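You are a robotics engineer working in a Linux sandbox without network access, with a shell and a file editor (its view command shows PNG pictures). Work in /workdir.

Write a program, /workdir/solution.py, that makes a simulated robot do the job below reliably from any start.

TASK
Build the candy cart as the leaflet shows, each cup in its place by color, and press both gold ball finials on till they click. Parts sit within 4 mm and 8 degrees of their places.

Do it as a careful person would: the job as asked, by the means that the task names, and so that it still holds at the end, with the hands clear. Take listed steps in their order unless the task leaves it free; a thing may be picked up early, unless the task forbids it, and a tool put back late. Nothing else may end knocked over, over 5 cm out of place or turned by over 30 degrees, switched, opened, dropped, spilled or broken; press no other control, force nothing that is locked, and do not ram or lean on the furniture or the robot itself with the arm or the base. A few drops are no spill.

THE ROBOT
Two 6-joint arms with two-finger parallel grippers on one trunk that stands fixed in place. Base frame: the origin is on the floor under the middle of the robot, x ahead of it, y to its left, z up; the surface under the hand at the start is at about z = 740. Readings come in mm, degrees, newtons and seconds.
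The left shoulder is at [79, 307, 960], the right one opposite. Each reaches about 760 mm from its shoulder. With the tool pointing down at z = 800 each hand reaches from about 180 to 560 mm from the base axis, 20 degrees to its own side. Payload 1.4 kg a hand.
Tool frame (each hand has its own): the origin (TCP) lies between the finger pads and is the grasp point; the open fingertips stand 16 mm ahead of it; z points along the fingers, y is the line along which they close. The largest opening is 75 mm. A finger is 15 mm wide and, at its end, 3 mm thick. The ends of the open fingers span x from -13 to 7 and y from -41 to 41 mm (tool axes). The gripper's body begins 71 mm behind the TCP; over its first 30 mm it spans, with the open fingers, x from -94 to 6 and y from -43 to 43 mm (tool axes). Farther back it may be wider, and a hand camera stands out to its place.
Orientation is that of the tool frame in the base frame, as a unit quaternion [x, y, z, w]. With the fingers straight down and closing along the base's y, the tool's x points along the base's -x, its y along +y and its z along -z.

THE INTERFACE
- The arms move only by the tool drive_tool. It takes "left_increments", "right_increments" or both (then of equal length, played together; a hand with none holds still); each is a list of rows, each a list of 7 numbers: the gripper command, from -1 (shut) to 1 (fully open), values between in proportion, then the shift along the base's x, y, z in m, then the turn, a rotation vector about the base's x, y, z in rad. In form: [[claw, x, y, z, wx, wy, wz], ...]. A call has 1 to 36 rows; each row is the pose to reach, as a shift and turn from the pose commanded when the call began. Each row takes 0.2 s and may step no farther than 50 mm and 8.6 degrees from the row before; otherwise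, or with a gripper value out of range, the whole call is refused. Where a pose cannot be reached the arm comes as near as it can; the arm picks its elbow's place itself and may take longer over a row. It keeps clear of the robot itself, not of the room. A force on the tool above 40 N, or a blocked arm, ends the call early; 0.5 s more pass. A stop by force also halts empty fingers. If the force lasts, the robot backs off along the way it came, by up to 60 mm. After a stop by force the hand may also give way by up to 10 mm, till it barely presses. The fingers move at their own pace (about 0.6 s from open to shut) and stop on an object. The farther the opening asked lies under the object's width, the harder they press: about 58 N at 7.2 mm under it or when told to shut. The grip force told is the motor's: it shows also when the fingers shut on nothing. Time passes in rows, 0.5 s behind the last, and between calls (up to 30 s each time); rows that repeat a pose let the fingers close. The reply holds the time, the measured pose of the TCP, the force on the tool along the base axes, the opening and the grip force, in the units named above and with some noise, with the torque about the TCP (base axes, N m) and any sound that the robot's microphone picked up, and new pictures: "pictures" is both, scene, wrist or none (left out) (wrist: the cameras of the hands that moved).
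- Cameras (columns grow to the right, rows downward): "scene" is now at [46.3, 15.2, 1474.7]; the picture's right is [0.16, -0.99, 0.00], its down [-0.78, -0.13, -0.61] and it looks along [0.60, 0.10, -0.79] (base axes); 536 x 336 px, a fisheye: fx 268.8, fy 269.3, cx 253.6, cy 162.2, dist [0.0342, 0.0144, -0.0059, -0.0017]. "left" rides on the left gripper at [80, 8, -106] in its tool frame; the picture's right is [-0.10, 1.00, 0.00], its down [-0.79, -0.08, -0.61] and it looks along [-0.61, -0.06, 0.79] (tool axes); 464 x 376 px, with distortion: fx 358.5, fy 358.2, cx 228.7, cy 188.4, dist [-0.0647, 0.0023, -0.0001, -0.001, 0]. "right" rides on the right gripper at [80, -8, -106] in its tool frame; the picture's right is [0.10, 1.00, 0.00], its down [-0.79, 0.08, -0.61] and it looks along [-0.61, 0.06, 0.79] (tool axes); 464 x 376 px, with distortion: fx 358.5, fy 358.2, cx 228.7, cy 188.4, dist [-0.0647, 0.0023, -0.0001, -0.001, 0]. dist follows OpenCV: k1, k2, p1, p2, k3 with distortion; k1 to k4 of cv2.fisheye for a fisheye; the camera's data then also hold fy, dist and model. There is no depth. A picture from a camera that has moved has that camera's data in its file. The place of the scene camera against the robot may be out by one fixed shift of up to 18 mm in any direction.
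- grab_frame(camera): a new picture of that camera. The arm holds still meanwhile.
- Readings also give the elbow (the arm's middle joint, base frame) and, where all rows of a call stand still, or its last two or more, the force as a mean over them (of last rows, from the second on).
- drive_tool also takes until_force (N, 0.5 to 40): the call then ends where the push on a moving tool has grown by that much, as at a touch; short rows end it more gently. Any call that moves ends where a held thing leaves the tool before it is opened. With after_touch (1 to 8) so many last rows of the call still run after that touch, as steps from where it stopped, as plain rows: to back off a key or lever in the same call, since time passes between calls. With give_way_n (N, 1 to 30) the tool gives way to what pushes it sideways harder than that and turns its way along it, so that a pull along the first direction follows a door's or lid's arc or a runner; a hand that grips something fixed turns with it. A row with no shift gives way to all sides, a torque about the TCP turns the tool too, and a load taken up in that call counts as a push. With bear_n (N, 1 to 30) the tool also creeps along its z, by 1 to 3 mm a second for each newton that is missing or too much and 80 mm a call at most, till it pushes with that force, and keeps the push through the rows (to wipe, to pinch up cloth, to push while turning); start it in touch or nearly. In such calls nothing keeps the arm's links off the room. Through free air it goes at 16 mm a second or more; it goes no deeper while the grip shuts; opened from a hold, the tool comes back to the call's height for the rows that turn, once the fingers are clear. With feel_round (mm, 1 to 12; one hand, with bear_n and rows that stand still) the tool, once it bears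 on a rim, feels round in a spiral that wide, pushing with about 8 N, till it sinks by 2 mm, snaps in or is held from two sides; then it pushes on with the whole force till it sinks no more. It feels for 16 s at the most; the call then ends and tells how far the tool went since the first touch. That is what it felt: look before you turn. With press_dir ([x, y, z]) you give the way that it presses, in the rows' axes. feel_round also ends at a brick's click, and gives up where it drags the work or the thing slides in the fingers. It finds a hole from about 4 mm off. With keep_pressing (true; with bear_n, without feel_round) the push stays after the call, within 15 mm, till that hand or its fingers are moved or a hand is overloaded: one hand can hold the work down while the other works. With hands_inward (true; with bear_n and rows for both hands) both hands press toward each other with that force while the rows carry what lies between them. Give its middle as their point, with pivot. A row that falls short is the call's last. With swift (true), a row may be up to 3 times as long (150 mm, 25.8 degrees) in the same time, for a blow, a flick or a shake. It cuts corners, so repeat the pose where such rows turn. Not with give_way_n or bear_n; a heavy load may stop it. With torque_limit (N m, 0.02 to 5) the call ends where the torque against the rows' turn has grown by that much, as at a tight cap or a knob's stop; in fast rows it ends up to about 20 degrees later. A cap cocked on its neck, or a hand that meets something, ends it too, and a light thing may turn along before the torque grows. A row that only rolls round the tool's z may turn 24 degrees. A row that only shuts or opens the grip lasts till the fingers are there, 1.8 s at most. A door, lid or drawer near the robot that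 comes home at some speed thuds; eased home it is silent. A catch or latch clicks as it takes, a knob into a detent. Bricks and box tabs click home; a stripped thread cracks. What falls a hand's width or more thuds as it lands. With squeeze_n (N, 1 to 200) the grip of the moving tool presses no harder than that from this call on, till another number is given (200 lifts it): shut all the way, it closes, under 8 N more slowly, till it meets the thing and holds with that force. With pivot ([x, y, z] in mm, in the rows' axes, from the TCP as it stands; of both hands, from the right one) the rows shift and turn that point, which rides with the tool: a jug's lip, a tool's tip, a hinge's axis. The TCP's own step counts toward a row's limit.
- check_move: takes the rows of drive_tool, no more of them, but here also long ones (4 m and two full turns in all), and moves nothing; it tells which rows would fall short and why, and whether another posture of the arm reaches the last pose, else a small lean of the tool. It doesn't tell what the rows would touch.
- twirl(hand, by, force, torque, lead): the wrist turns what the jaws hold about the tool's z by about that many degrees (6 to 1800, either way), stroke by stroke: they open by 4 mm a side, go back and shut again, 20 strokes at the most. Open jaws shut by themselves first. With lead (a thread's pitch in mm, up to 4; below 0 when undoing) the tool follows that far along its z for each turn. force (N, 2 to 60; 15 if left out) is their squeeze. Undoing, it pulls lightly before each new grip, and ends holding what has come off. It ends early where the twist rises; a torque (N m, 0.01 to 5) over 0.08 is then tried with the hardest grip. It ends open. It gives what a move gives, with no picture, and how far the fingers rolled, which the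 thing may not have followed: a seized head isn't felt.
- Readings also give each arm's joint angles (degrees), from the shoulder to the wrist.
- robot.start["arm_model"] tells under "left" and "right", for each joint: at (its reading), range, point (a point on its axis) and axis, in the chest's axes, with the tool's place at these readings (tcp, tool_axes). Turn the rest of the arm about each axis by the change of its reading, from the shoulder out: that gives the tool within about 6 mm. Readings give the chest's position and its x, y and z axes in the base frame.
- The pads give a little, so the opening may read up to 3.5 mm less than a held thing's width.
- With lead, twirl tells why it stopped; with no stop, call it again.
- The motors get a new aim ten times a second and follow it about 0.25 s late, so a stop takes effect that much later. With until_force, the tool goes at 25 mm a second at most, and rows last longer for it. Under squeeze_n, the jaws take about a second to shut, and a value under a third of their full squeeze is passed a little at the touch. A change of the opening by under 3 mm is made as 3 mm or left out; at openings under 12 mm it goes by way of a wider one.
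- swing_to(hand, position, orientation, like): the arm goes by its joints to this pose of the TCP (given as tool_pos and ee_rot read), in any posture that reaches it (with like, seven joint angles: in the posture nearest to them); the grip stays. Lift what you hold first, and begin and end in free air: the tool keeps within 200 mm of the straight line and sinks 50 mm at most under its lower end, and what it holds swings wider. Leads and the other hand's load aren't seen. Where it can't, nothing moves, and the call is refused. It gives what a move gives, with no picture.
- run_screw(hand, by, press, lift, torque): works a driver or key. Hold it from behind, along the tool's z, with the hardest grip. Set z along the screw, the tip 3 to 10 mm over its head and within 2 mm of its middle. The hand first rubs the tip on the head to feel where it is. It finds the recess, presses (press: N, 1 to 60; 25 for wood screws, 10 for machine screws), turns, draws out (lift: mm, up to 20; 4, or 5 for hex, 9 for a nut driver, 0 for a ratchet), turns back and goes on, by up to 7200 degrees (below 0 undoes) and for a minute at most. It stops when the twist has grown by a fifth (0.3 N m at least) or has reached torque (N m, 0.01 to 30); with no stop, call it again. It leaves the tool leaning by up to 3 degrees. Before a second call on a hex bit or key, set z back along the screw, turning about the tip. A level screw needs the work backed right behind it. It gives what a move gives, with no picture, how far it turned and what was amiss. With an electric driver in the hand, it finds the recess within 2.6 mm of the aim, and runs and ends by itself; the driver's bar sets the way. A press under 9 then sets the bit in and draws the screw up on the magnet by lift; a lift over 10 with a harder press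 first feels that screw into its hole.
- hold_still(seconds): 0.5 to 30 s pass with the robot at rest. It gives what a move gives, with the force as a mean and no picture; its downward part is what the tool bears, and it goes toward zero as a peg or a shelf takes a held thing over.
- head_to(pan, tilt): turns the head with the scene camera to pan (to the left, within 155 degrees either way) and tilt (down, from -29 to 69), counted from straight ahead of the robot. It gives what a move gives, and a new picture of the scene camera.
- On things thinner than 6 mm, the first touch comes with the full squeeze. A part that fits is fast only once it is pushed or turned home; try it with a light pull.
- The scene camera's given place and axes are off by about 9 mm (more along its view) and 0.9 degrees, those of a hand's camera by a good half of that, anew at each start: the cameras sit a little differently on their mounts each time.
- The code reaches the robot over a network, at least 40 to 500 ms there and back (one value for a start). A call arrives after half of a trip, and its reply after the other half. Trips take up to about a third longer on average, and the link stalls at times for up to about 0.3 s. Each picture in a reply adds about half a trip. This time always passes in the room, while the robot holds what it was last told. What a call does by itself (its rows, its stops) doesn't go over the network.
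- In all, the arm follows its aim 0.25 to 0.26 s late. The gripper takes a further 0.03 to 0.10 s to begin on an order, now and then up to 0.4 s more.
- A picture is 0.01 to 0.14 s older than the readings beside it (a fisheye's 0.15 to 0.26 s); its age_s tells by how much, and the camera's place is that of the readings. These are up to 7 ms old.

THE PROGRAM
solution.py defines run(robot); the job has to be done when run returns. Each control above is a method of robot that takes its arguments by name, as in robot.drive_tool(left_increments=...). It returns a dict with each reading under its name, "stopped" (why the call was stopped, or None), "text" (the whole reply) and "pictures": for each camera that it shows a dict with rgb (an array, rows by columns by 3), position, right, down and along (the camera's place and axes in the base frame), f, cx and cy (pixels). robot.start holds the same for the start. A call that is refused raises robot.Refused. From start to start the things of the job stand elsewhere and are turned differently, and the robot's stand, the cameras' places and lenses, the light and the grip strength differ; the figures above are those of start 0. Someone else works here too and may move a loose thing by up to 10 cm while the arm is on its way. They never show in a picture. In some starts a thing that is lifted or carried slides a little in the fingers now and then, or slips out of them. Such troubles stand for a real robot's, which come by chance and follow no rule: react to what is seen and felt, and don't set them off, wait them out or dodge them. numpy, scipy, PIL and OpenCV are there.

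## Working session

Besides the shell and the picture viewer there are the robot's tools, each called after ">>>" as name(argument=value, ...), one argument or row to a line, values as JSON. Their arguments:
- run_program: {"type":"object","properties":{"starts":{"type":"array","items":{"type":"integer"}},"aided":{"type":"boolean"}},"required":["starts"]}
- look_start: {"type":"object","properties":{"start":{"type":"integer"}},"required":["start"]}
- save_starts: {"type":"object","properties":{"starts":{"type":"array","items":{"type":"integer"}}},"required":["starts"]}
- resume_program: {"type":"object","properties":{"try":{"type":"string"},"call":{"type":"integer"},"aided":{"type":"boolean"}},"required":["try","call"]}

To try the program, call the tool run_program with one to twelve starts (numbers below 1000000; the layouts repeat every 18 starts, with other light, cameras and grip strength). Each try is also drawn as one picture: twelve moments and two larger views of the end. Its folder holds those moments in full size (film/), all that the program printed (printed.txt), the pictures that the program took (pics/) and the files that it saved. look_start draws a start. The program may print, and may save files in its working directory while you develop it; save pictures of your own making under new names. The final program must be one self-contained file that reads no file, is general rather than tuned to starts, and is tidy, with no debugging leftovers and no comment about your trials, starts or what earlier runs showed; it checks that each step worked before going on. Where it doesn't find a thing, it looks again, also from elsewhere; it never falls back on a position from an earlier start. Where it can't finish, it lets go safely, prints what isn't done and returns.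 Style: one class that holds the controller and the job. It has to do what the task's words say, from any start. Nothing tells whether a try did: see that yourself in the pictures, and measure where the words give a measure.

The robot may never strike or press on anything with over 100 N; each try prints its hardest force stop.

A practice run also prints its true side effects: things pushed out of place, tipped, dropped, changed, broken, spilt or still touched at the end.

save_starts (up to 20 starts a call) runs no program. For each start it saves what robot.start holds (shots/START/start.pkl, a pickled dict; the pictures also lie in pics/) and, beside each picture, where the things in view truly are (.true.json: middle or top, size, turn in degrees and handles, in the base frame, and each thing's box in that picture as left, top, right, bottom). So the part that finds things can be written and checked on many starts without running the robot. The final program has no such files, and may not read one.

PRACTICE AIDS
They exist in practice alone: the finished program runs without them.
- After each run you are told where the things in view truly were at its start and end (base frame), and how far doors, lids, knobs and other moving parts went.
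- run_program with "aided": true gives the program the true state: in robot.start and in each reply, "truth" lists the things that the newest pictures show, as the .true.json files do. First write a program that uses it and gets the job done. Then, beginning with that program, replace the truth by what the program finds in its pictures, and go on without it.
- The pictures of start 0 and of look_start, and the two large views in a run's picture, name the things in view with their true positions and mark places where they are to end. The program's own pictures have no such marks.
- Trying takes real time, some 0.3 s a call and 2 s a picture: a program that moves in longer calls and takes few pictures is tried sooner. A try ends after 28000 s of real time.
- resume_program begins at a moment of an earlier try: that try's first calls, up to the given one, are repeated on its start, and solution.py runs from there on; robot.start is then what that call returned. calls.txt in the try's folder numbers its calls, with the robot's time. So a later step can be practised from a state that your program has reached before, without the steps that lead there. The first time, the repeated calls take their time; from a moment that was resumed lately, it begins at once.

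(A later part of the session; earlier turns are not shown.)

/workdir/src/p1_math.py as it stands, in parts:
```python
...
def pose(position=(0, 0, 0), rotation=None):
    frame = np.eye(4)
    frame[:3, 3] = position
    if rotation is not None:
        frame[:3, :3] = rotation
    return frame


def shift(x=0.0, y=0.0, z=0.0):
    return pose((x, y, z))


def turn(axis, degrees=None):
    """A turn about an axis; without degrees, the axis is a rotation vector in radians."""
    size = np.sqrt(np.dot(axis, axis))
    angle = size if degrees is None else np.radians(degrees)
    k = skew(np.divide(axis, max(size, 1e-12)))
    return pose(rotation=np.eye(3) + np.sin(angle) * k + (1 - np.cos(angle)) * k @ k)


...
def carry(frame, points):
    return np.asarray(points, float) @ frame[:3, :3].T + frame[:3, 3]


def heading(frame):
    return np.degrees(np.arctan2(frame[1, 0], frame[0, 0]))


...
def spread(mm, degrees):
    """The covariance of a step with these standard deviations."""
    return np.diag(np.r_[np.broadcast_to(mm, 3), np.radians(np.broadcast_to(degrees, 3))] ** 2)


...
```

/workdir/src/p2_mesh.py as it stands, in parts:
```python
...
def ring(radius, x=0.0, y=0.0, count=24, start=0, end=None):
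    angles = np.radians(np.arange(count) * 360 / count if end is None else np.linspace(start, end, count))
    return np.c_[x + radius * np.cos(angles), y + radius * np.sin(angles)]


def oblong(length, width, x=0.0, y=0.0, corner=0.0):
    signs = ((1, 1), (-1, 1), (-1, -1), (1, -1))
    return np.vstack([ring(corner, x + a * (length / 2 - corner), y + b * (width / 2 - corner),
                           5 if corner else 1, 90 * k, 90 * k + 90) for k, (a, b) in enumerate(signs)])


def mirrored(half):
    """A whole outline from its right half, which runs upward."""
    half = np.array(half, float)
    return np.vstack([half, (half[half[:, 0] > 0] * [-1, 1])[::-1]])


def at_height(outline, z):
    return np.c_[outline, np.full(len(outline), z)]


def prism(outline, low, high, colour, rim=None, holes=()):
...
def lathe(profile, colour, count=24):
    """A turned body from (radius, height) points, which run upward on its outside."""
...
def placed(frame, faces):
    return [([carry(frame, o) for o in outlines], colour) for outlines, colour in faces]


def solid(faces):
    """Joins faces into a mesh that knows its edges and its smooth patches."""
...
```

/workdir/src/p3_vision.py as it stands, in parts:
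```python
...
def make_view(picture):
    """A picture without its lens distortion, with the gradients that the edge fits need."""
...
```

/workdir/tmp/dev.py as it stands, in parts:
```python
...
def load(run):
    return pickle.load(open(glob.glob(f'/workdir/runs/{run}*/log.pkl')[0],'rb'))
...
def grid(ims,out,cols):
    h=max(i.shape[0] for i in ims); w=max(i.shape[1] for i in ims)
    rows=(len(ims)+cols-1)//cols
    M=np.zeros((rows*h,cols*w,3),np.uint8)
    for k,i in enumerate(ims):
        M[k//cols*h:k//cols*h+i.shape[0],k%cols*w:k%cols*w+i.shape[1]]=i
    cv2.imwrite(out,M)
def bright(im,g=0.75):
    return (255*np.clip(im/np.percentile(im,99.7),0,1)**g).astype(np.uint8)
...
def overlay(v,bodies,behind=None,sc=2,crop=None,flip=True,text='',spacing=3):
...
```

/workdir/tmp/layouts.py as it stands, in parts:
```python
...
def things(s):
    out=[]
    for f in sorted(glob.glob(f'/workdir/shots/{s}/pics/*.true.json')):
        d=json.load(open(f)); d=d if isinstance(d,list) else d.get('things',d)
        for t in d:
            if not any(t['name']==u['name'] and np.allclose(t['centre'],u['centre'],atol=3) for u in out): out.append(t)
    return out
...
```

```bash
cd /workdir/tmp; cat cal3.py; cat layouts.py; python3 -c "
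import pickle,json,numpy as np
s=pickle.load(open('../shots/0/start.pkl','rb'))
for k,v in s.items():
    if k=='pictures':
        for c,p in v.items(): print(c,{a:(b if a!='rgb' else b.shape) for a,b in p.items()})
    elif k!='text': print(k,v)
"
```

```text
exec(open('cal2.py').read().split("for h in A:")[0])
K=np.array([1,1,1,57.3,57.3,57.3])
for h in A:
    E=[d for d in D if d['h']==h]; a=A[h]
    for nm in('tool','cam'):
        C=np.array([step_between(inv(E[0]['nom'])@E[0][nm],inv(d['nom'])@d[nm]) for d in E]); print(nm,'vs fk scatter',C.std(0)*K, ' back only',C[28:].std(0)*K)
    for nm in ('tool','cam','nom'):
      def res(x,prior,raw=False):
        tw=x[:42].reshape(7,6); sag,bl,W,sc,gb=x[42:48],x[48:54],x[54:57],x[57:63],x[63:69]
        Wd=pose((393+W[0],83+W[1],806))@turn(Z,-91+W[2]); out=[]
        C0=inv(E[0][nm])@E[0]['cam']
        for d in E:
            q=d['q']+sag*d['tau']+bl*d['sg']+sc*(d['q']-a.q0)/100+gb*np.tanh(d['tau']/0.05)*[0,0,0,1,1,0]
            T=np.eye(4)
            for i in range(6):
                B=pose(a.pt[i])@aligning(Z,a.ax[i]); T=T@moved(B,tw[i]/K)@turn(Z,q[i]-a.q0[i])@inv(B)
            c=moved(T@pose(a.p0,a.R0)@inv(d['nom'])@d[nm]@C0,tw[6]/K)
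            out.append(step_between(d['T'],inv(c)@Wd)*K)
        out=np.array(out)
        if raw: return out
        return np.r_[(out/[.4,.4,.3,.1,.1,.1]).ravel(),x/prior]
      prior=np.r_[np.tile([1,1,1,.5,.5,2],6),3,3,3,.7,.7,.7,[.01,.1,.1,.5,.5,.5],np.full(6,.15),2,2,.5,np.full(6,.5),np.full(6,.2)]
      x=least_squares(res,np.zeros(69),args=(prior,),x_scale=prior,max_nfev=6).x
      print(h,nm,'rms',np.sqrt((res(x,prior,True)**2).mean(0)))
      if nm=='cam': print(x[:42].reshape(7,6)); print('sag',x[42:48],'dir',x[48:54],'deck',x[54:57],'scale',x[57:63],'gb',x[63:])
import json,glob,numpy as np,cv2
def things(s):
    out=[]
    for f in sorted(glob.glob(f'/workdir/shots/{s}/pics/*.true.json')):
        d=json.load(open(f)); d=d if isinstance(d,list) else d.get('things',d)
        for t in d:
            if not any(t['name']==u['name'] and np.allclose(t['centre'],u['centre'],atol=3) for u in out): out.append(t)
    return out
if __name__=='__main__':
    ims=[]; sc=0.42
    names=set()
    for s in range(18):
        im=np.full((int(850*sc),int(1200*sc),3),255,np.uint8)
        P=lambda p:(int((580-p[1])*sc),int((850-p[0])*sc))
        for y in (300,-300):
            for r in (480,610): cv2.circle(im,P((60,y)),int(r*sc),(210,210,210),1)
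        for x in range(200,900,100): cv2.line(im,P((x,20)),P((x,-20)),(150,150,150),1)
        for t in things(s):
            n=t['name']; names.add(n); c=np.array(t['centre'][:2]); a=np.radians(t['yaw']); L,W,H=t['size']
            if 'wheel' in n and 'cart' in n: W=16
            if 'handle' in n and 'cart' in n: L,W=18,103
            u=np.array([np.cos(a),np.sin(a)]); v=np.array([-u[1],u[0]])
            col=(0,0,0)
            for k,cc in (('teal',(150,150,0)),('orange',(0,130,255)),('purple',(200,0,150)),('pin ',(0,0,255)),('axle',(0,0,255)),('finial',(0,180,200)),('canopy',(180,100,255)),('deck',(0,90,160))):
                if k in n+' ': col=cc
            if 'deck' in n:
                o=c+23*u
                for (x0,x1,y0,y1) in ((-107,107,-48,48),(24,36,-82,82),(-153,-107,30,36),(-153,-107,-36,-30)):
                    cv2.polylines(im,[np.array([P(o+x*u+y*v) for x,y in ((x0,y0),(x1,y0),(x1,y1),(x0,y1))])],True,col,1)
            elif 'cup' in n or 'finial' in n or 'axle' in n: cv2.circle(im,P(c),int(L/2*sc+1),col,-1)
            else: cv2.polylines(im,[np.array([P(c+i*L/2*u+j*W/2*v) for i,j in ((1,1),(-1,1),(-1,-1),(1,-1))])],True,col,1)
        cv2.putText(im,str(s),(5,20),0,0.7,(0,0,255),2); cv2.rectangle(im,(0,0),(im.shape[1]-1,im.shape[0]-1),(0,0,0),1)
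        ims.append(im[:int(720*sc)])
    from show import grid
    grid(ims,'/workdir/tmp/a.png',4); print(names)
stopped None
t 0.0
left_tool_pos [295.0, 405.6, 1004.5]
left_ee_rot [-0.002, 1.0, 0.001, -0.003]
left_ft_force [0.6, 0.3, 0.6]
left_wrist_torque [-0.02, -0.01, 0.0]
left_width 75.0
left_grip_force 0.1
left_joint angles [-20.7, 6.2, 0.0, 92.5, 81.7, 90.2, -20.5]
left_elbow [106.0, 316.9, 1222.0]
right_tool_pos [324.9, -273.0, 1005.5]
right_ee_rot [-0.001, 1.0, -0.003, 0.003]
right_ft_force [-0.5, 0.7, 0.1]
right_wrist_torque [-0.03, 0.01, -0.02]
right_width 75.0
right_grip_force 0.0
right_joint angles [5.2, 8.2, 0.0, 89.9, 81.6, 90.3, 5.1]
right_elbow [117.0, -295.1, 1221.0]
chest position [0.0, 0.2, 960.1]
chest axes [[1.0, 0.0, 0.0], [0.0, 1.0, 0.0], [0.0, 0.0, 1.0]]
head pan, tilt [9.3, 52.3]
scene {'position': array([  46.3,   15.2, 1474.7]), 'right': array([ 0.1624, -0.9867,  0.    ]), 'down': array([-0.7809, -0.1285, -0.6113]), 'along': array([ 0.6032,  0.0993, -0.7914]), 'f': 268.8, 'cx': 253.6, 'cy': 162.2, 'fy': 269.3, 'dist': array([ 0.0342,  0.0144, -0.0059, -0.0017]), 'model': 'fisheye', 'age_s': 0.244, 'rgb': (336, 536, 3)}
right {'position': array([ 244.1, -280.5, 1111.3]), 'right': array([-0.097 ,  0.9953, -0.0046]), 'down': array([0.7827, 0.0792, 0.6172]), 'along': array([ 0.6147,  0.0563, -0.7868]), 'f': 358.5, 'cx': 228.7, 'cy': 188.4, 'fy': 358.2, 'dist': array([-0.0647,  0.0023, -0.0001, -0.001 ,  0.    ]), 'model': 'radial', 'age_s': 0.044, 'rgb': (376, 464, 3)}
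left {'position': array([ 216.5,  413.6, 1111.4]), 'right': array([0.0957, 0.9955, 0.0017]), 'down': array([ 0.7907, -0.0771,  0.6074]), 'along': array([ 0.6047, -0.0568, -0.7944]), 'f': 358.5, 'cx': 228.7, 'cy': 188.4, 'fy': 358.2, 'dist': array([-0.0647,  0.0023, -0.0001, -0.001 ,  0.    ]), 'model': 'radial', 'age_s': 0.045, 'rgb': (376, 464, 3)}
arm_model {'left': {'at': [-20.67, 6.22, 0.0, 92.47, 81.65, 90.23, -20.48], 'range': [[-148.0, 173.0], [-88.0, 118.0], [0.0, 0.0], [2.0, 175.0], [-88.0, 88.0], [2.0, 178.0], [-118.0, 118.0]], 'point': [[60.0, 300.0, -40.9], [78.7, 307.0, 0.0], [78.7, 307.0, 0.0], [105.5, 317.1, 262.4], [340.6, 405.8, 284.7], [377.1, 419.7, 210.5], [339.9, 405.8, 175.4]], 'axis': [[0.0, 0.0, -1.0], [-0.353, 0.9356, 0.0], [0.0, 0.0, 0.0], [-0.353, 0.9356, 0.0], [-0.353, 0.9356, 0.0], [0.9356, 0.353, -0.006], [0.007, -0.0016, 1.0]], 'slides': [False, False, False, False, False, False, False], 'tcp': [295.0, 405.8, 44.7], 'tool_axes': [[-1.0, -0.0034, 0.007], [-0.0034, 1.0, 0.0016], [-0.007, 0.0016, -1.0]]}, 'right': {'at': [5.19, 8.21, 0.0, 89.91, 81.56, 90.31, 5.13], 'range': [[-148.0, 173.0], [-88.0, 118.0], [0.0, 0.0], [2.0, 175.0], [-88.0, 88.0], [2.0, 178.0], [-118.0, 118.0]], 'point': [[60.0, -300.0, -40.9], [79.9, -298.2, 0.0], [79.9, -298.2, 0.0], [117.5, -294.8, 261.3], [367.5, -272.0, 286.1], [407.2, -268.4, 212.3], [368.1, -272.2, 176.8]], 'axis': [[0.0, 0.0, 1.0], [-0.0905, 0.9959, 0.0], [0.0, 0.0, 0.0], [-0.0905, 0.9959, 0.0], [-0.0905, 0.9959, 0.0], [-0.9959, -0.0905, -0.0054], [0.0059, -0.0048, -1.0]], 'slides': [False, False, False, False, False, False, False], 'tcp': [324.9, -272.9, 45.5], 'tool_axes': [[-1.0, -0.001, -0.0059], [-0.001, 1.0, -0.0048], [0.0059, -0.0048, -1.0]]}}
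```

```bash
cd /workdir/tmp; python3 layouts.py; python3 -c "
from layouts import *
for t in things(0): print(t)
"
```

```text
{'white bearing disc', 'orange candy cup', 'gold axle pin', 'cart handle', 'gold ball finial', 'striped canopy', 'white scalloped rail', 'pink cart wheel', 'plywood cart deck', 'candy chalkboard', 'striped paper balloon', 'teal candy cup', 'white cart upright', 'purple candy cup'}
{'name': 'plywood cart deck', 'centre': [369.0, 17.0, 784.0], 'size': [260.0, 164.0, 88.0], 'yaw': -103.0, 'tilt': 0, 'foot_top_z': [740.0, 828.0], 'box': [-13, 173, 10, 240]}
{'name': 'pink cart wheel', 'centre': [245.0, 357.0, 791.0], 'size': [90.0, 90.0, 16.0], 'yaw': -90.0, 'tilt': 90, 'foot_top_z': [740.0, 841.0], 'box': [85, -11, 192, 16]}
{'name': 'white scalloped rail', 'centre': [305.0, 305.0, 765.0], 'size': [154.0, 6.0, 34.0], 'yaw': -90.0, 'tilt': 0, 'foot_top_z': [747.0, 782.0], 'box': [36, 48, 192, 97]}
{'name': 'white cart upright', 'centre': [430.0, 350.0, 817.0], 'size': [44.0, 6.0, 140.0], 'yaw': -90.0, 'tilt': 0, 'foot_top_z': [747.0, 887.0], 'box': [164, 159, 212, 243]}
{'name': 'pink cart wheel', 'centre': [245.0, 253.0, 791.0], 'size': [90.0, 90.0, 16.0], 'yaw': -90.0, 'tilt': 90, 'foot_top_z': [740.0, 841.0], 'box': [-11, 7, 78, 46]}
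{'name': 'white scalloped rail', 'centre': [365.0, 305.0, 765.0], 'size': [154.0, 6.0, 34.0], 'yaw': -90.0, 'tilt': 0, 'foot_top_z': [747.0, 782.0], 'box': [64, 106, 207, 150]}
{'name': 'white cart upright', 'centre': [430.0, 260.0, 817.0], 'size': [44.0, 6.0, 140.0], 'yaw': -90.0, 'tilt': 0, 'foot_top_z': [747.0, 887.0], 'box': [97, 181, 105, 191]}
{'name': 'teal candy cup', 'centre': [408.0, -195.0, 757.0], 'size': [44.0, 44.0, 34.0], 'yaw': -49.0, 'tilt': 0, 'foot_top_z': [740.0, 774.0]}
{'name': 'orange candy cup', 'centre': [380.0, -367.0, 757.0], 'size': [44.0, 44.0, 34.0], 'yaw': -97.0, 'tilt': 0, 'foot_top_z': [740.0, 774.0]}
{'name': 'purple candy cup', 'centre': [329.0, -220.0, 757.0], 'size': [44.0, 44.0, 34.0], 'yaw': 15.0, 'tilt': 0, 'foot_top_z': [740.0, 774.0]}
{'name': 'striped canopy', 'centre': [573.0, -253.0, 759.0], 'size': [234.0, 100.0, 39.0], 'yaw': -75.0, 'tilt': 0, 'foot_top_z': [740.0, 779.0]}
{'name': 'candy chalkboard', 'centre': [235.0, -237.0, 784.0], 'size': [60.0, 4.0, 69.0], 'yaw': -90.0, 'tilt': 0, 'foot_top_z': [749.0, 818.0]}
{'name': 'cart handle', 'centre': [225.0, 70.0, 761.0], 'size': [18.0, 18.0, 103.0], 'yaw': 0.0, 'tilt': 90, 'foot_top_z': [750.0, 772.0]}
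{'name': 'gold ball finial', 'centre': [246.0, -349.0, 751.0], 'size': [23.0, 23.0, 22.0], 'yaw': -81.0, 'tilt': 0, 'foot_top_z': [740.0, 762.0]}
{'name': 'gold ball finial', 'centre': [269.0, -411.0, 751.0], 'size': [23.0, 23.0, 22.0], 'yaw': -25.0, 'tilt': 0, 'foot_top_z': [740.0, 762.0]}
{'name': 'striped paper balloon', 'centre': [430.0, 675.0, 813.0], 'size': [100.0, 100.0, 132.0], 'yaw': -90.0, 'tilt': 0, 'foot_top_z': [747.0, 879.0], 'box': [451, 92, 470, 172]}
```

View /workdir/tmp/a.png

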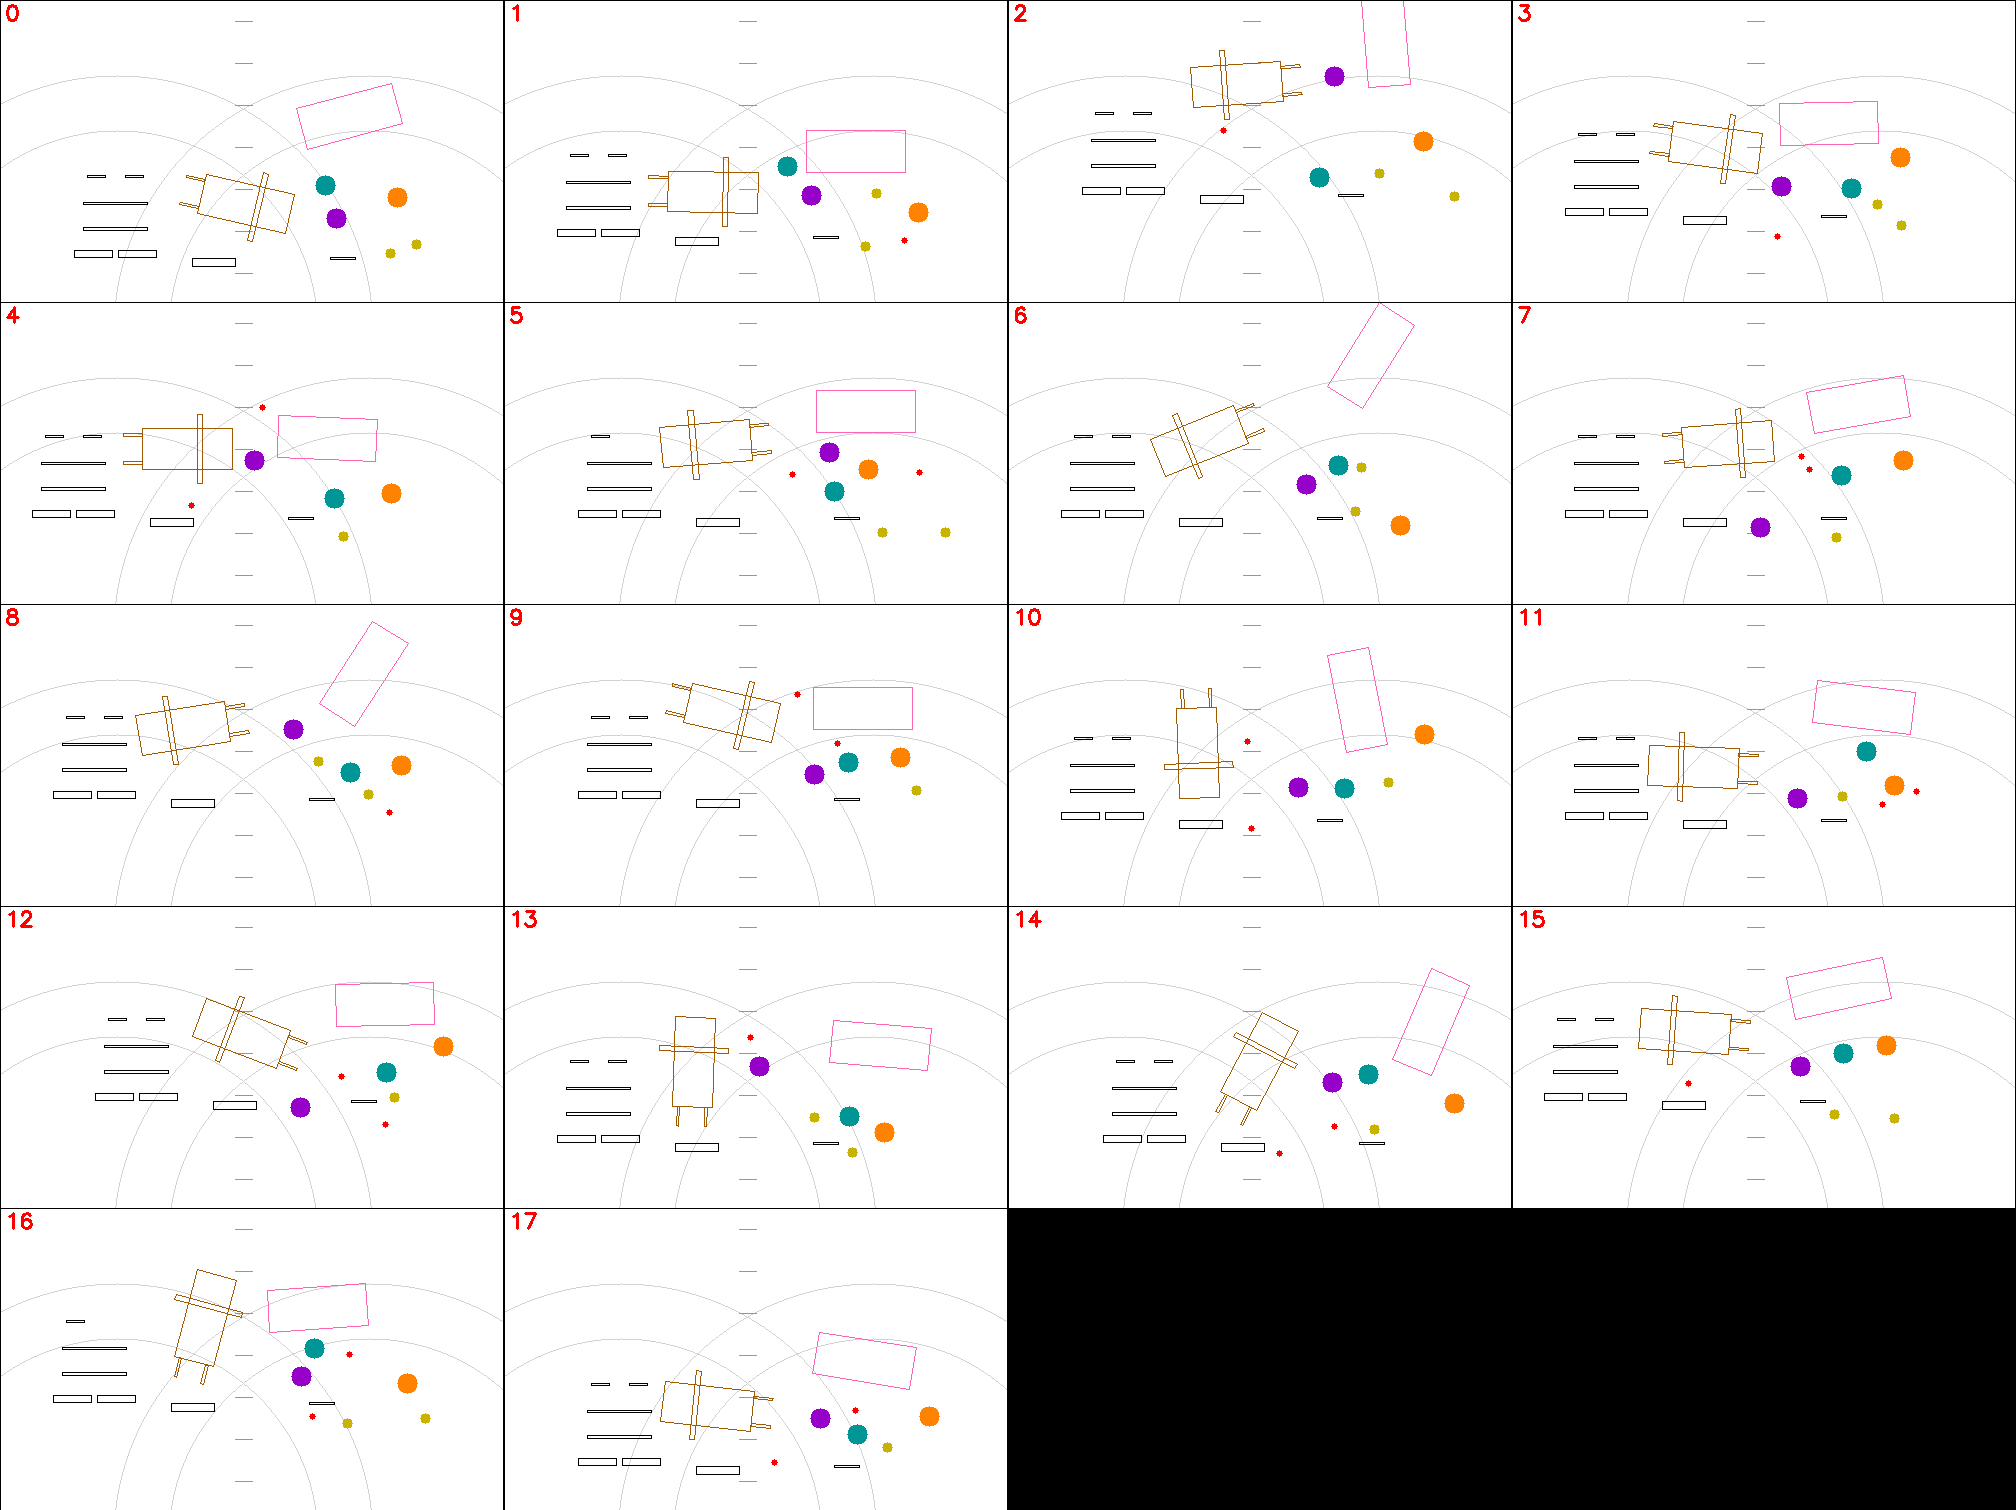

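View /workdir/start0/pics/000_scene.png

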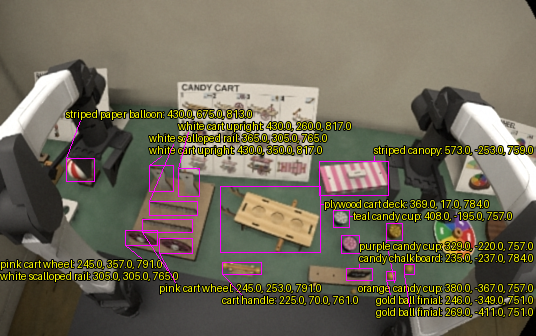

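```bash
cd /workdir/tmp; cat > t.py <<'E'
from dev import *
ims=[]
for s in (0,2,5,6,10,12,14,15,17):
    st=pickle.load(open(f'../shots/{s}/start.pkl','rb')); im=bright(st['pictures']['scene']['rgb'].astype(np.float32))[...,::-1].copy()
    im=cv2.resize(im,None,fx=1.25,fy=1.25,interpolation=cv2.INTER_CUBIC)
    cv2.putText(im,str(s)+str(st['head pan, tilt']),(5,20),0,0.6,(0,0,255),2); ims.append(im)
grid(ims,'a.png',3)
E
python3 t.py; ls ../runs/013_start1 | head -20
```

```text
calls.txt
film
film.png
log.pkl
pics
printed.txt
solution.py
```

View /workdir/tmp/a.png

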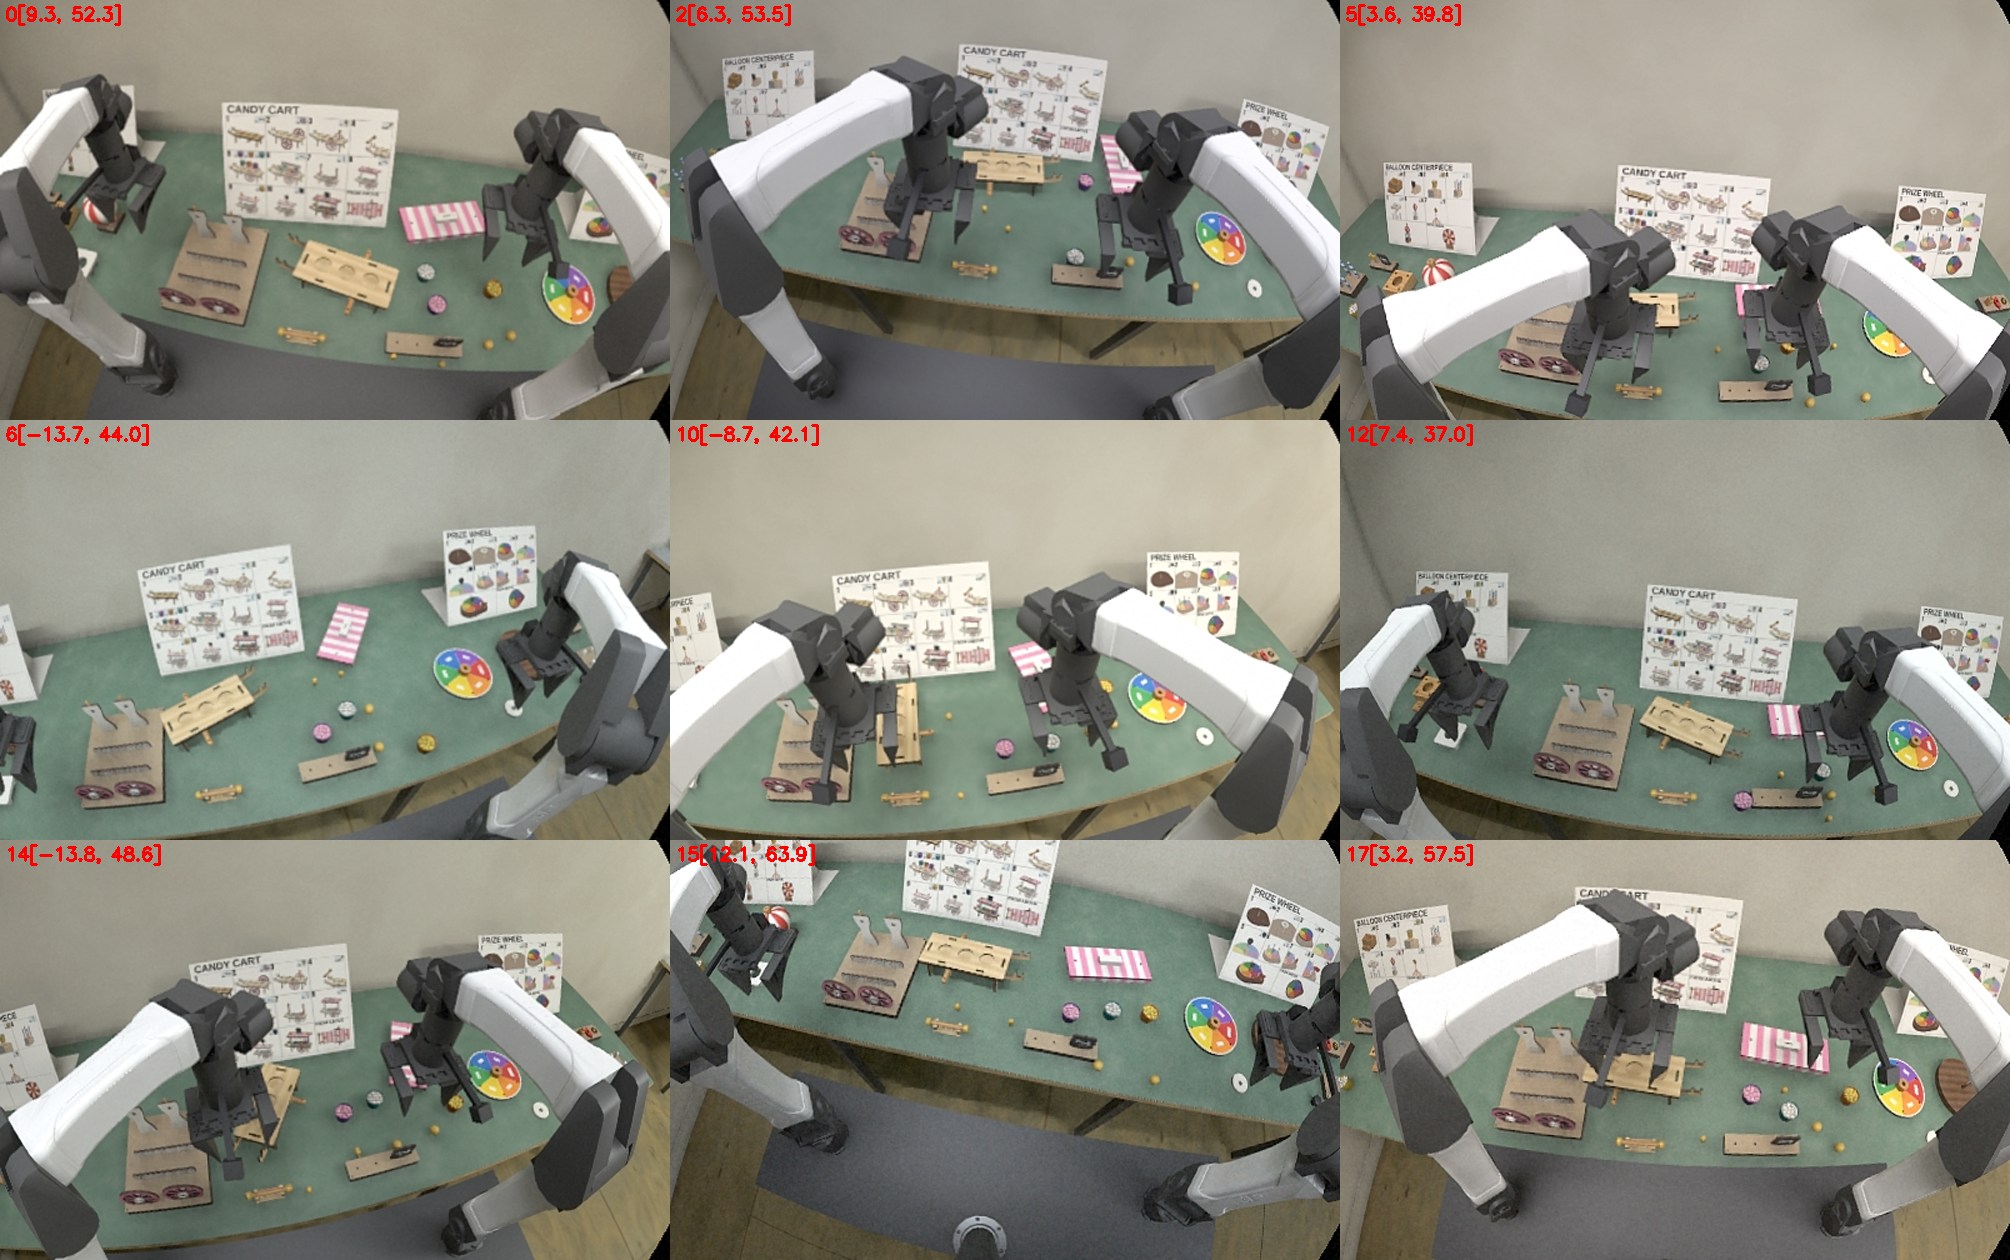

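```bash
cd /workdir; cat > src/p4_kit.py <<'E'
# ---------------------------------------------------------------- the kit

TABLE = 740.0
WOOD, BURNT, DOWEL, GOLD = (215, 175, 120), (60, 45, 40), (215, 150, 95), (215, 170, 60)
WHITE, PINK, MDF, TAB, DARK = (215, 210, 205), (215, 115, 150), (175, 145, 115), (85, 60, 45), (43, 43, 45)
ROSE, SNOW = (225, 135, 175), (230, 230, 225)
SAME = np.eye(4)
FACING_Y = turn(X, 90)
FACING_X = turn(Z, 90) @ FACING_Y
DOWN = turn(Y, 180)
PAD = 8.0
HALF_TURNS = np.array([SAME, turn(Z, 180)])
YAWS = np.array([turn(Z, angle) for angle in range(0, 360, 15)])
SPINS = np.array([turn(Y, angle) @ flip for angle in range(0, 360, 15) for flip in HALF_TURNS])


def block(length, width, low, high, x=0.0, y=0.0, corner=0.0, frame=SAME):
    """A box with rounded upright edges that stands for part of a thing when clearances are checked."""
    return frame @ shift(x, y, (low + high) / 2), [length / 2 - corner, width / 2 - corner, (high - low) / 2, corner]


def drum(radius, low, high, x=0.0, y=0.0, frame=SAME):
    return block(2 * radius, 2 * radius, low, high, x, y, radius, frame)


def pinches(point, width, tilts=range(-30, 56, 10), frame=SAME, cost=0.0):
    """Grips that close along y with the pads on a point; a tilt above zero lowers the camera's side."""
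    return [SimpleNamespace(frame=frame @ pose(point) @ turn(Y, -tilt) @ DOWN @ shift(z=-PAD), width=width,
                            cost=cost + abs(tilt - 10) / 100) for tilt in tilts]


def kind(faces, blocks, grips=(), turns=HALF_TURNS, rests=(SAME,), squeeze=200):
    """A kind of thing: `turns` leave it unchanged, `rests` are the ways in which it may lie on the table."""
    mesh = solid(faces)
    a, b = mesh.points[mesh.ends.T]
    along = np.vstack([a + part * (b - a) for part in np.linspace(0, 1, 9)])
    cell = max(4.0, np.ptp(along, axis=0).max() / 14)
    hull = along[np.unique(np.round(along / [cell, cell, cell / 2]), axis=0, return_index=True)[1]]
    middle = (along.min(0) + along.max(0)) / 2
    return SimpleNamespace(mesh=mesh, blocks=blocks, hull=hull, middle=middle, radius=norm(along - middle, axis=1).max(),
                           grips=grips, turns=turns, squeeze=squeeze,
                           rests=[shift(z=TABLE - carry(rest, along)[:, 2].min()) @ rest for rest in rests])


def plate(outline, thickness, colour, rim=None, holes=(), frame=FACING_Y):
    return placed(frame, prism(outline, -thickness / 2, thickness / 2, colour, rim, holes))


def tab(width, depth, thickness, x=0.0):
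    return plate(mirrored([(width / 2 - 1.3, -depth), (width / 2, 1.3 - depth), (width / 2, -0.05)]) + [x, 0], thickness, TAB)


def make_deck():
    recesses = [ring(18.6, x) for x in (-54, 0, 54)]
    slots = [oblong(20.2, 6, x, y) for x in (-48, 48) for y in (-39, 39)] + [oblong(6, 28.3, x) for x in (-95, 95)]
    faces = prism(oblong(214.3, 96.3, corner=4.8), -11.8, 0, WOOD, BURNT, recesses + slots)
    faces += [([at_height(recess, -5.7)], WOOD) for recess in recesses]
    faces += prism(oblong(13.6, 96, 30), -29.4, -11.9, WOOD)
    axle = shift(30, 0, -19.3) @ FACING_Y
    faces += placed(axle, lathe([(0, -82.2), (4.9, -82.2), (5.9, -81.2), (5.9, -48), (5.9, 48), (5.9, 81.2), (4.9, 82.2), (0, 82.2)], DOWEL))
    blocks = [block(214, 96, -12, 0), drum(6, -82, 82, frame=axle), block(14, 96, -30, -12, 30)]
    leg = [(-44, -66), (-32, -66), (-24, -32), (24, -32), (32, -66), (44, -66), (40, -11.8), (-40, -11.8)]
    hook = [(-153, 0), (-130, -8), (-107.2, -12), (-107.2, 0), (-128, 4.1), (-130, 22.2), (-133, 22.2), (-135.5, 17.2),
            (-135.5, 7.1), (-146.5, 7.1), (-146.5, 17.2), (-149, 22.2), (-152.2, 22.2)]
    for side in (-1, 1):
        faces += plate(leg, 6, WOOD, BURNT, frame=shift(87 * side) @ FACING_X)
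        faces += plate(hook, 6, WOOD, BURNT, frame=shift(y=33 * side) @ FACING_Y)
        faces.append(([at_height(ring(2.45, 30, 73 * side, 16), -13.3)], (40, 25, 15)))
        blocks += [block(6, 88, -66, -12, 87 * side), block(25, 6, -8, 22, -140.5, 33 * side), block(22, 6, -12, 3, -118, 33 * side)]
    grips = [grip for x in (-27, 27) for yaw in (-90, 90) for grip in pinches((0, 0, 4.5), 17, (0, 10, 20, 30, 40), shift(x) @ turn(Z, yaw))]
    return kind(faces, blocks, grips, SAME[None])


def make_wheel():
    windows = [np.vstack([ring(36.9, count=6, start=a + 3.5, end=a + 41.5), ring(13.1, count=2, start=a + 35, end=a + 10)])
               for a in range(0, 360, 45)]
    hub = lathe([(6.2, -7.6), (6.6, -8), (11, -8), (11, 8), (6.6, 8), (6.2, 7.6), (6.2, -7.6)], WHITE)
    faces = plate(ring(45, count=64), 5.9, PINK, BURNT, windows + [ring(9)]) + placed(FACING_Y, hub)
    return kind(faces, [drum(45, -3, 3, frame=FACING_Y), drum(11, -8, 8, frame=FACING_Y)],
                pinches((0, 0, 37), 6, (-25, 0, 25)), SPINS, [FACING_Y])


def make_pin():
    faces = lathe([(0, 0), (2.25, 0), (2.25, 10.8), (2.8, 10.85), (6.35, 14.1), (6.35, 25.7), (4, 29), (0, 29)], GOLD, 20)
    return kind(faces, [drum(2.3, 0, 12), drum(6.4, 13, 29)], pinches((0, 0, 19), 12.7), YAWS, [SAME, FACING_Y, DOWN])


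def make_handle():
    knob = lathe([(4.8, 37.5), (5.8, 37.5), (9, 40.5), (9, 48.5), (6, 51.5), (0, 51.5)], GOLD, 20)
    faces = placed(FACING_Y, knob + placed(DOWN, knob) + lathe([(4.75, -37.5), (4.75, 37.5)], DOWEL, 20))
    blocks = [drum(r, low, high, frame=FACING_Y) for r, low, high in ((4.8, -38, 38), (9, 38, 51.5), (9, -51.5, -38))]
    return kind(faces, blocks, pinches((0, 0, 1), 9.6, frame=turn(Z, 90)), SPINS)


def make_cup(colour, candy):
    faces = lathe([(0, 0), (16.6, 0), (22, 34), (20.8, 34), (20, 29)], colour, 32) + lathe([(19.98, 29), (0, 29)], candy, 32)
    return kind(faces, [drum(19, 0, 17), drum(22, 17, 35)], pinches((0, 0, 27), 44), YAWS, squeeze=9)


def make_rail():
    scallops = [ring(7, 14 * k, 17.3, 9, 0, 180)[:9 if k == -5 else 8] for k in range(5, -6, -1)]
    holes = [ring(2.2, 14 * k, 15.1, 12) for k in range(-5, 6)]
    faces = plate(np.vstack([[(-77, 0), (77, 0)], *scallops]), 5.9, WHITE, BURNT, holes)
    faces += tab(20, 10.8, 5.6, -48) + tab(20, 10.8, 5.6, 48)
    grips = [grip for x in (-21, -7, 7, 21) for grip in pinches((x, 0, 13), 6, cost=abs(x) / 50)]
    return kind(faces, [block(154, 6, 0, 24), block(116, 6, -11, 0)], grips, rests=[FACING_Y])


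def make_upright():
    widths = (22, 22, 21.6, 19.4, 16.4, 13.9, 13, 14, 16.5, 19.5, 21.6, 22, 22)
    star = np.where(np.arange(10)[:, None] % 2, 3.9, 8) * ring(1, count=10, start=90, end=414) + [0, 92]
    faces = plate(mirrored(np.c_[widths, np.linspace(0, 112.1, 13)]), 6, WHITE, BURNT, [star]) + tab(28, 10.6, 5.7)
    faces += lathe([(2.85, 112.15), (2.85, 127.7), (2.1, 128.5), (0, 128.5)], DOWEL, 16)
    blocks = [block(44, 6, -11, 35), block(32, 6, 35, 77), block(44, 6, 77, 112), drum(3, 112, 129)]
    return kind(faces, blocks, pinches((0, 0, 74), 6) + pinches((0, 0, 100), 6, cost=0.5), rests=[FACING_Y])


def make_canopy():
    faces = prism(oblong(234, 100), 0, 5.7, SNOW, BURNT, [ring(3.4, x, 0, 16) for x in (-95, 95)])[1:]
    for k in range(-6, 7):
        colour, holes = SNOW if k % 2 else ROSE, [ring(3.4, 19 * k, 0, 16)[::-1]] * (abs(k) == 5)
        faces.append(([at_height(outline, 5.7) for outline in [oblong(18, 100, 18 * k)] + holes], colour))
        flap = np.vstack([ring(8.98, 18 * k, -8.3, 7, 180, 360), [(18 * k + 8.98, -0.03), (18 * k - 8.98, -0.03)]])
        for y in (-49, 49):
            faces += plate(flap, 2, colour, frame=shift(y=y) @ FACING_Y)
    faces += prism(oblong(64, 22, corner=3), 5.75, 21.8, SNOW, None, [oblong(22.5, 4.6)])
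    faces.append(([at_height(oblong(22.55, 4.65), 20.8)], (90, 90, 85)))
    blocks = [block(234, 100, 0, 6), block(64, 22, 6, 22), block(234, 2, -17, 0, 0, -49), block(234, 2, -17, 0, 0, 49)]
    grips = [grip for x in (-16, -8, 0, 8) for grip in pinches((x, 0, 17.5), 22, range(-20, 51, 10), cost=abs(x) / 10)]
    return kind(faces, blocks, grips)


def make_ball():
    arc = ring(11.5, 0, 10.3, 11, -63.6, 76)
    faces = lathe([(3.2, 8), (3.2, 0), (arc[0, 0], 0), *map(tuple, arc[1:]), (0, 21.8)], GOLD)
    return kind(faces, [drum(11.5, 5, 16), drum(9, 0, 22)], pinches((0, 0, 8.5), 23), YAWS)


def make_board():
    outline = mirrored([(15.8, 0), (16.5, 1.7), (21.2, 2.3), (25.2, 5.5), (27.4, 9.1), (27.9, 12.5), (26.9, 17.2), (25.4, 23),
                        (26.6, 26.9), (30, 29.8), (26.7, 32.5), (25.5, 36.5), (26.6, 41.5), (27.9, 46.9), (27.2, 51.6),
                        (24.5, 55), (20.9, 57.3), (16.5, 57.7), (11.8, 56.4), (7.7, 55.3), (3.8, 55.8), (0, 59.7)])
    return kind(plate(outline, 4, DARK, TAB) + tab(22, 9.5, 3.8), [block(58, 4, 0, 59), block(22, 4, -10, 0)],
                pinches((0, 0, 30), 4, range(-40, 61, 10)), rests=[FACING_Y])


def make_cradle():
    faces = prism(oblong(28, 66), 0, 1, MDF)
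    for y in (-29, 29):
        faces += plate(mirrored([(11, 1.05), (11, 20), (5.8, 20), (5.8, 16.3)]), 7.4, MDF, frame=shift(y=y) @ FACING_Y)
    return kind(faces, [block(28, 68, 0, 2), block(22, 8, 0, 20, 0, -29), block(22, 8, 0, 20, 0, 29)])


def make_stand():
    holes = [ring(2.7, -60.5, 0, 12), ring(2.7, -105, 0, 12), oblong(22.5, 4.6)]
    return kind(prism(oblong(172, 44.5, -42.6, 0, 3), -18, 0, MDF, BURNT, holes), [block(172, 45, -18, 0, -42.6)], turns=SAME[None])


def make_rack():
    return kind(prism(oblong(249, 210, 104.5, 0, 3), -18, 0, MDF, BURNT), [block(249, 210, -18, 0, 104.5)], turns=SAME[None])


def make_leaflet():
    sheet = turn(Y, 27) @ shift(z=148.5) @ FACING_X
    return kind(plate(oblong(420, 297), 1, SNOW, frame=sheet), [block(420, 297, 0, 60, frame=sheet), block(100, 420, 0, 190, 145)],
                turns=SAME[None])


KINDS = {"deck": make_deck(), "wheel": make_wheel(), "pin": make_pin(), "handle": make_handle(),
         "teal": make_cup((40, 150, 145), (225, 225, 220)), "orange": make_cup((200, 110, 45), (200, 180, 70)),
         "purple": make_cup((110, 55, 150), (215, 130, 175)), "rail": make_rail(), "upright": make_upright(),
         "canopy": make_canopy(), "ball": make_ball(), "board": make_board(), "cradle": make_cradle(),
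         "stand": make_stand(), "rack": make_rack(), "leaflet": make_leaflet()}


def finger_sections(opening):
    """Cross-sections of one finger in the tool's axes, from its root to its tip."""
    sizes = ((-59.5, -66, 8.2, 4, 24.4), (-47.6, -58.9, 5.8, 3, 22.6), (-21.4, -38.2, 6.2, 1.5, 11.3),
             (-8.7, -26.3, 5.2, 0.6, 7.4), (14.1, -6.8, 6.3, 0.1, 2.8), (15.3, -5.1, 1.3, 0.15, 1.2))
    return np.array([[(back, inner, z), (front, inner, z), (front, outer, z), (back, 0.6 * outer + 0.4 * inner, z)]
                     for z, back, front, inner, outer in sizes]) + [0, opening / 2, 0]


def make_finger(side):
    sections, faces = (finger_sections(0) * [1, side, 1])[:, ::side], []
    for a, b in zip(sections, sections[1:]):
        for k in range(4):
            faces += [([np.array([a[k - 1], a[k], b[k]])], DARK), ([np.array([a[k - 1], b[k], b[k - 1]])], DARK)]
    return solid(faces + [([sections[0][::-1]], DARK), ([sections[-1]], DARK)])


FINGERS = {side: make_finger(side) for side in (-1, 1)}


E
cd tmp; sed -i "s#p\[1-3\]_#p[1-7]_#; /^WOOD=/d" dev.py; cat > t.py <<'E'
from dev import *
for n,k in KINDS.items(): print(n,len(k.mesh.loops),len(k.hull),round(k.radius),len(k.grips),[np.round(r[2,3],1) for r in k.rests])
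# leaflet fit on run 004 and scene pictures
ims=[]
st=pickle.load(open('../shots/1/start.pkl','rb'))
for s in (0,6,12,15):
    st=pickle.load(open(f'../shots/{s}/start.pkl','rb')); v=make_view(st['pictures']['scene']); v.cam='scene'
    best=None
    for x in range(480,760,40):
      for y in (0,80,160):
        for yaw in(-10,10):
          r=fit(v,[(KINDS['leaflet'].mesh,SAME)],inv(v.frame)@shift(x,y,740)@turn(Z,yaw),spread((40,40,8),(1,1,10)),search=20)
          if best is None or r.score>best.score: best=r
    r=fit(v,[(KINDS['leaflet'].mesh,SAME)],best.frame,spread((40,40,8),(1,1,10)),search=5)
    W=v.frame@r.frame; print(s,r.score,W[:3,3],heading(W))
    ims.append(overlay(v,[(KINDS['leaflet'].mesh,r.frame)],sc=2,crop=25))
grid(ims,'a.png',2)
E
time python3 t.py
```

```text
deck 301 232 141 20 [np.float64(806.0)]
wheel 252 304 45 3 [np.float64(748.0)]
pin 102 110 15 9 [np.float64(740.0), np.float64(746.4), np.float64(769.0)]
handle 144 136 52 9 [np.float64(749.0)]
teal 67 356 28 9 [np.float64(740.0)]
orange 67 356 28 9 [np.float64(740.0)]
purple 67 356 28 9 [np.float64(740.0)]
rail 241 68 78 36 [np.float64(743.0)]
upright 79 70 71 18 [np.float64(743.0)]
canopy 363 231 128 32 [np.float64(757.3)]
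ball 289 269 12 9 [np.float64(740.0)]
board 53 94 39 11 [np.float64(742.0)]
cradle 26 138 37 0 [np.float64(740.0)]
stand 50 86 89 0 [np.float64(758.0)]
rack 22 68 162 0 [np.float64(758.0)]
leaflet 6 41 257 0 [np.float64(740.2)]
0 0.8751895713543191 [525.81 128.48 760.99] 3.9960860013237856
6 0.8585685802412004 [675.58  70.36 774.69] -0.7358746056284632
12 0.8807463505056875 [702.8  -57.85 773.95] -1.130387071971145
15 0.9115945816476348 [728.98 222.37 772.05] -2.5037989576726853
real	0m6.454s
user	0m6.100s
sys	0m0.171s
```

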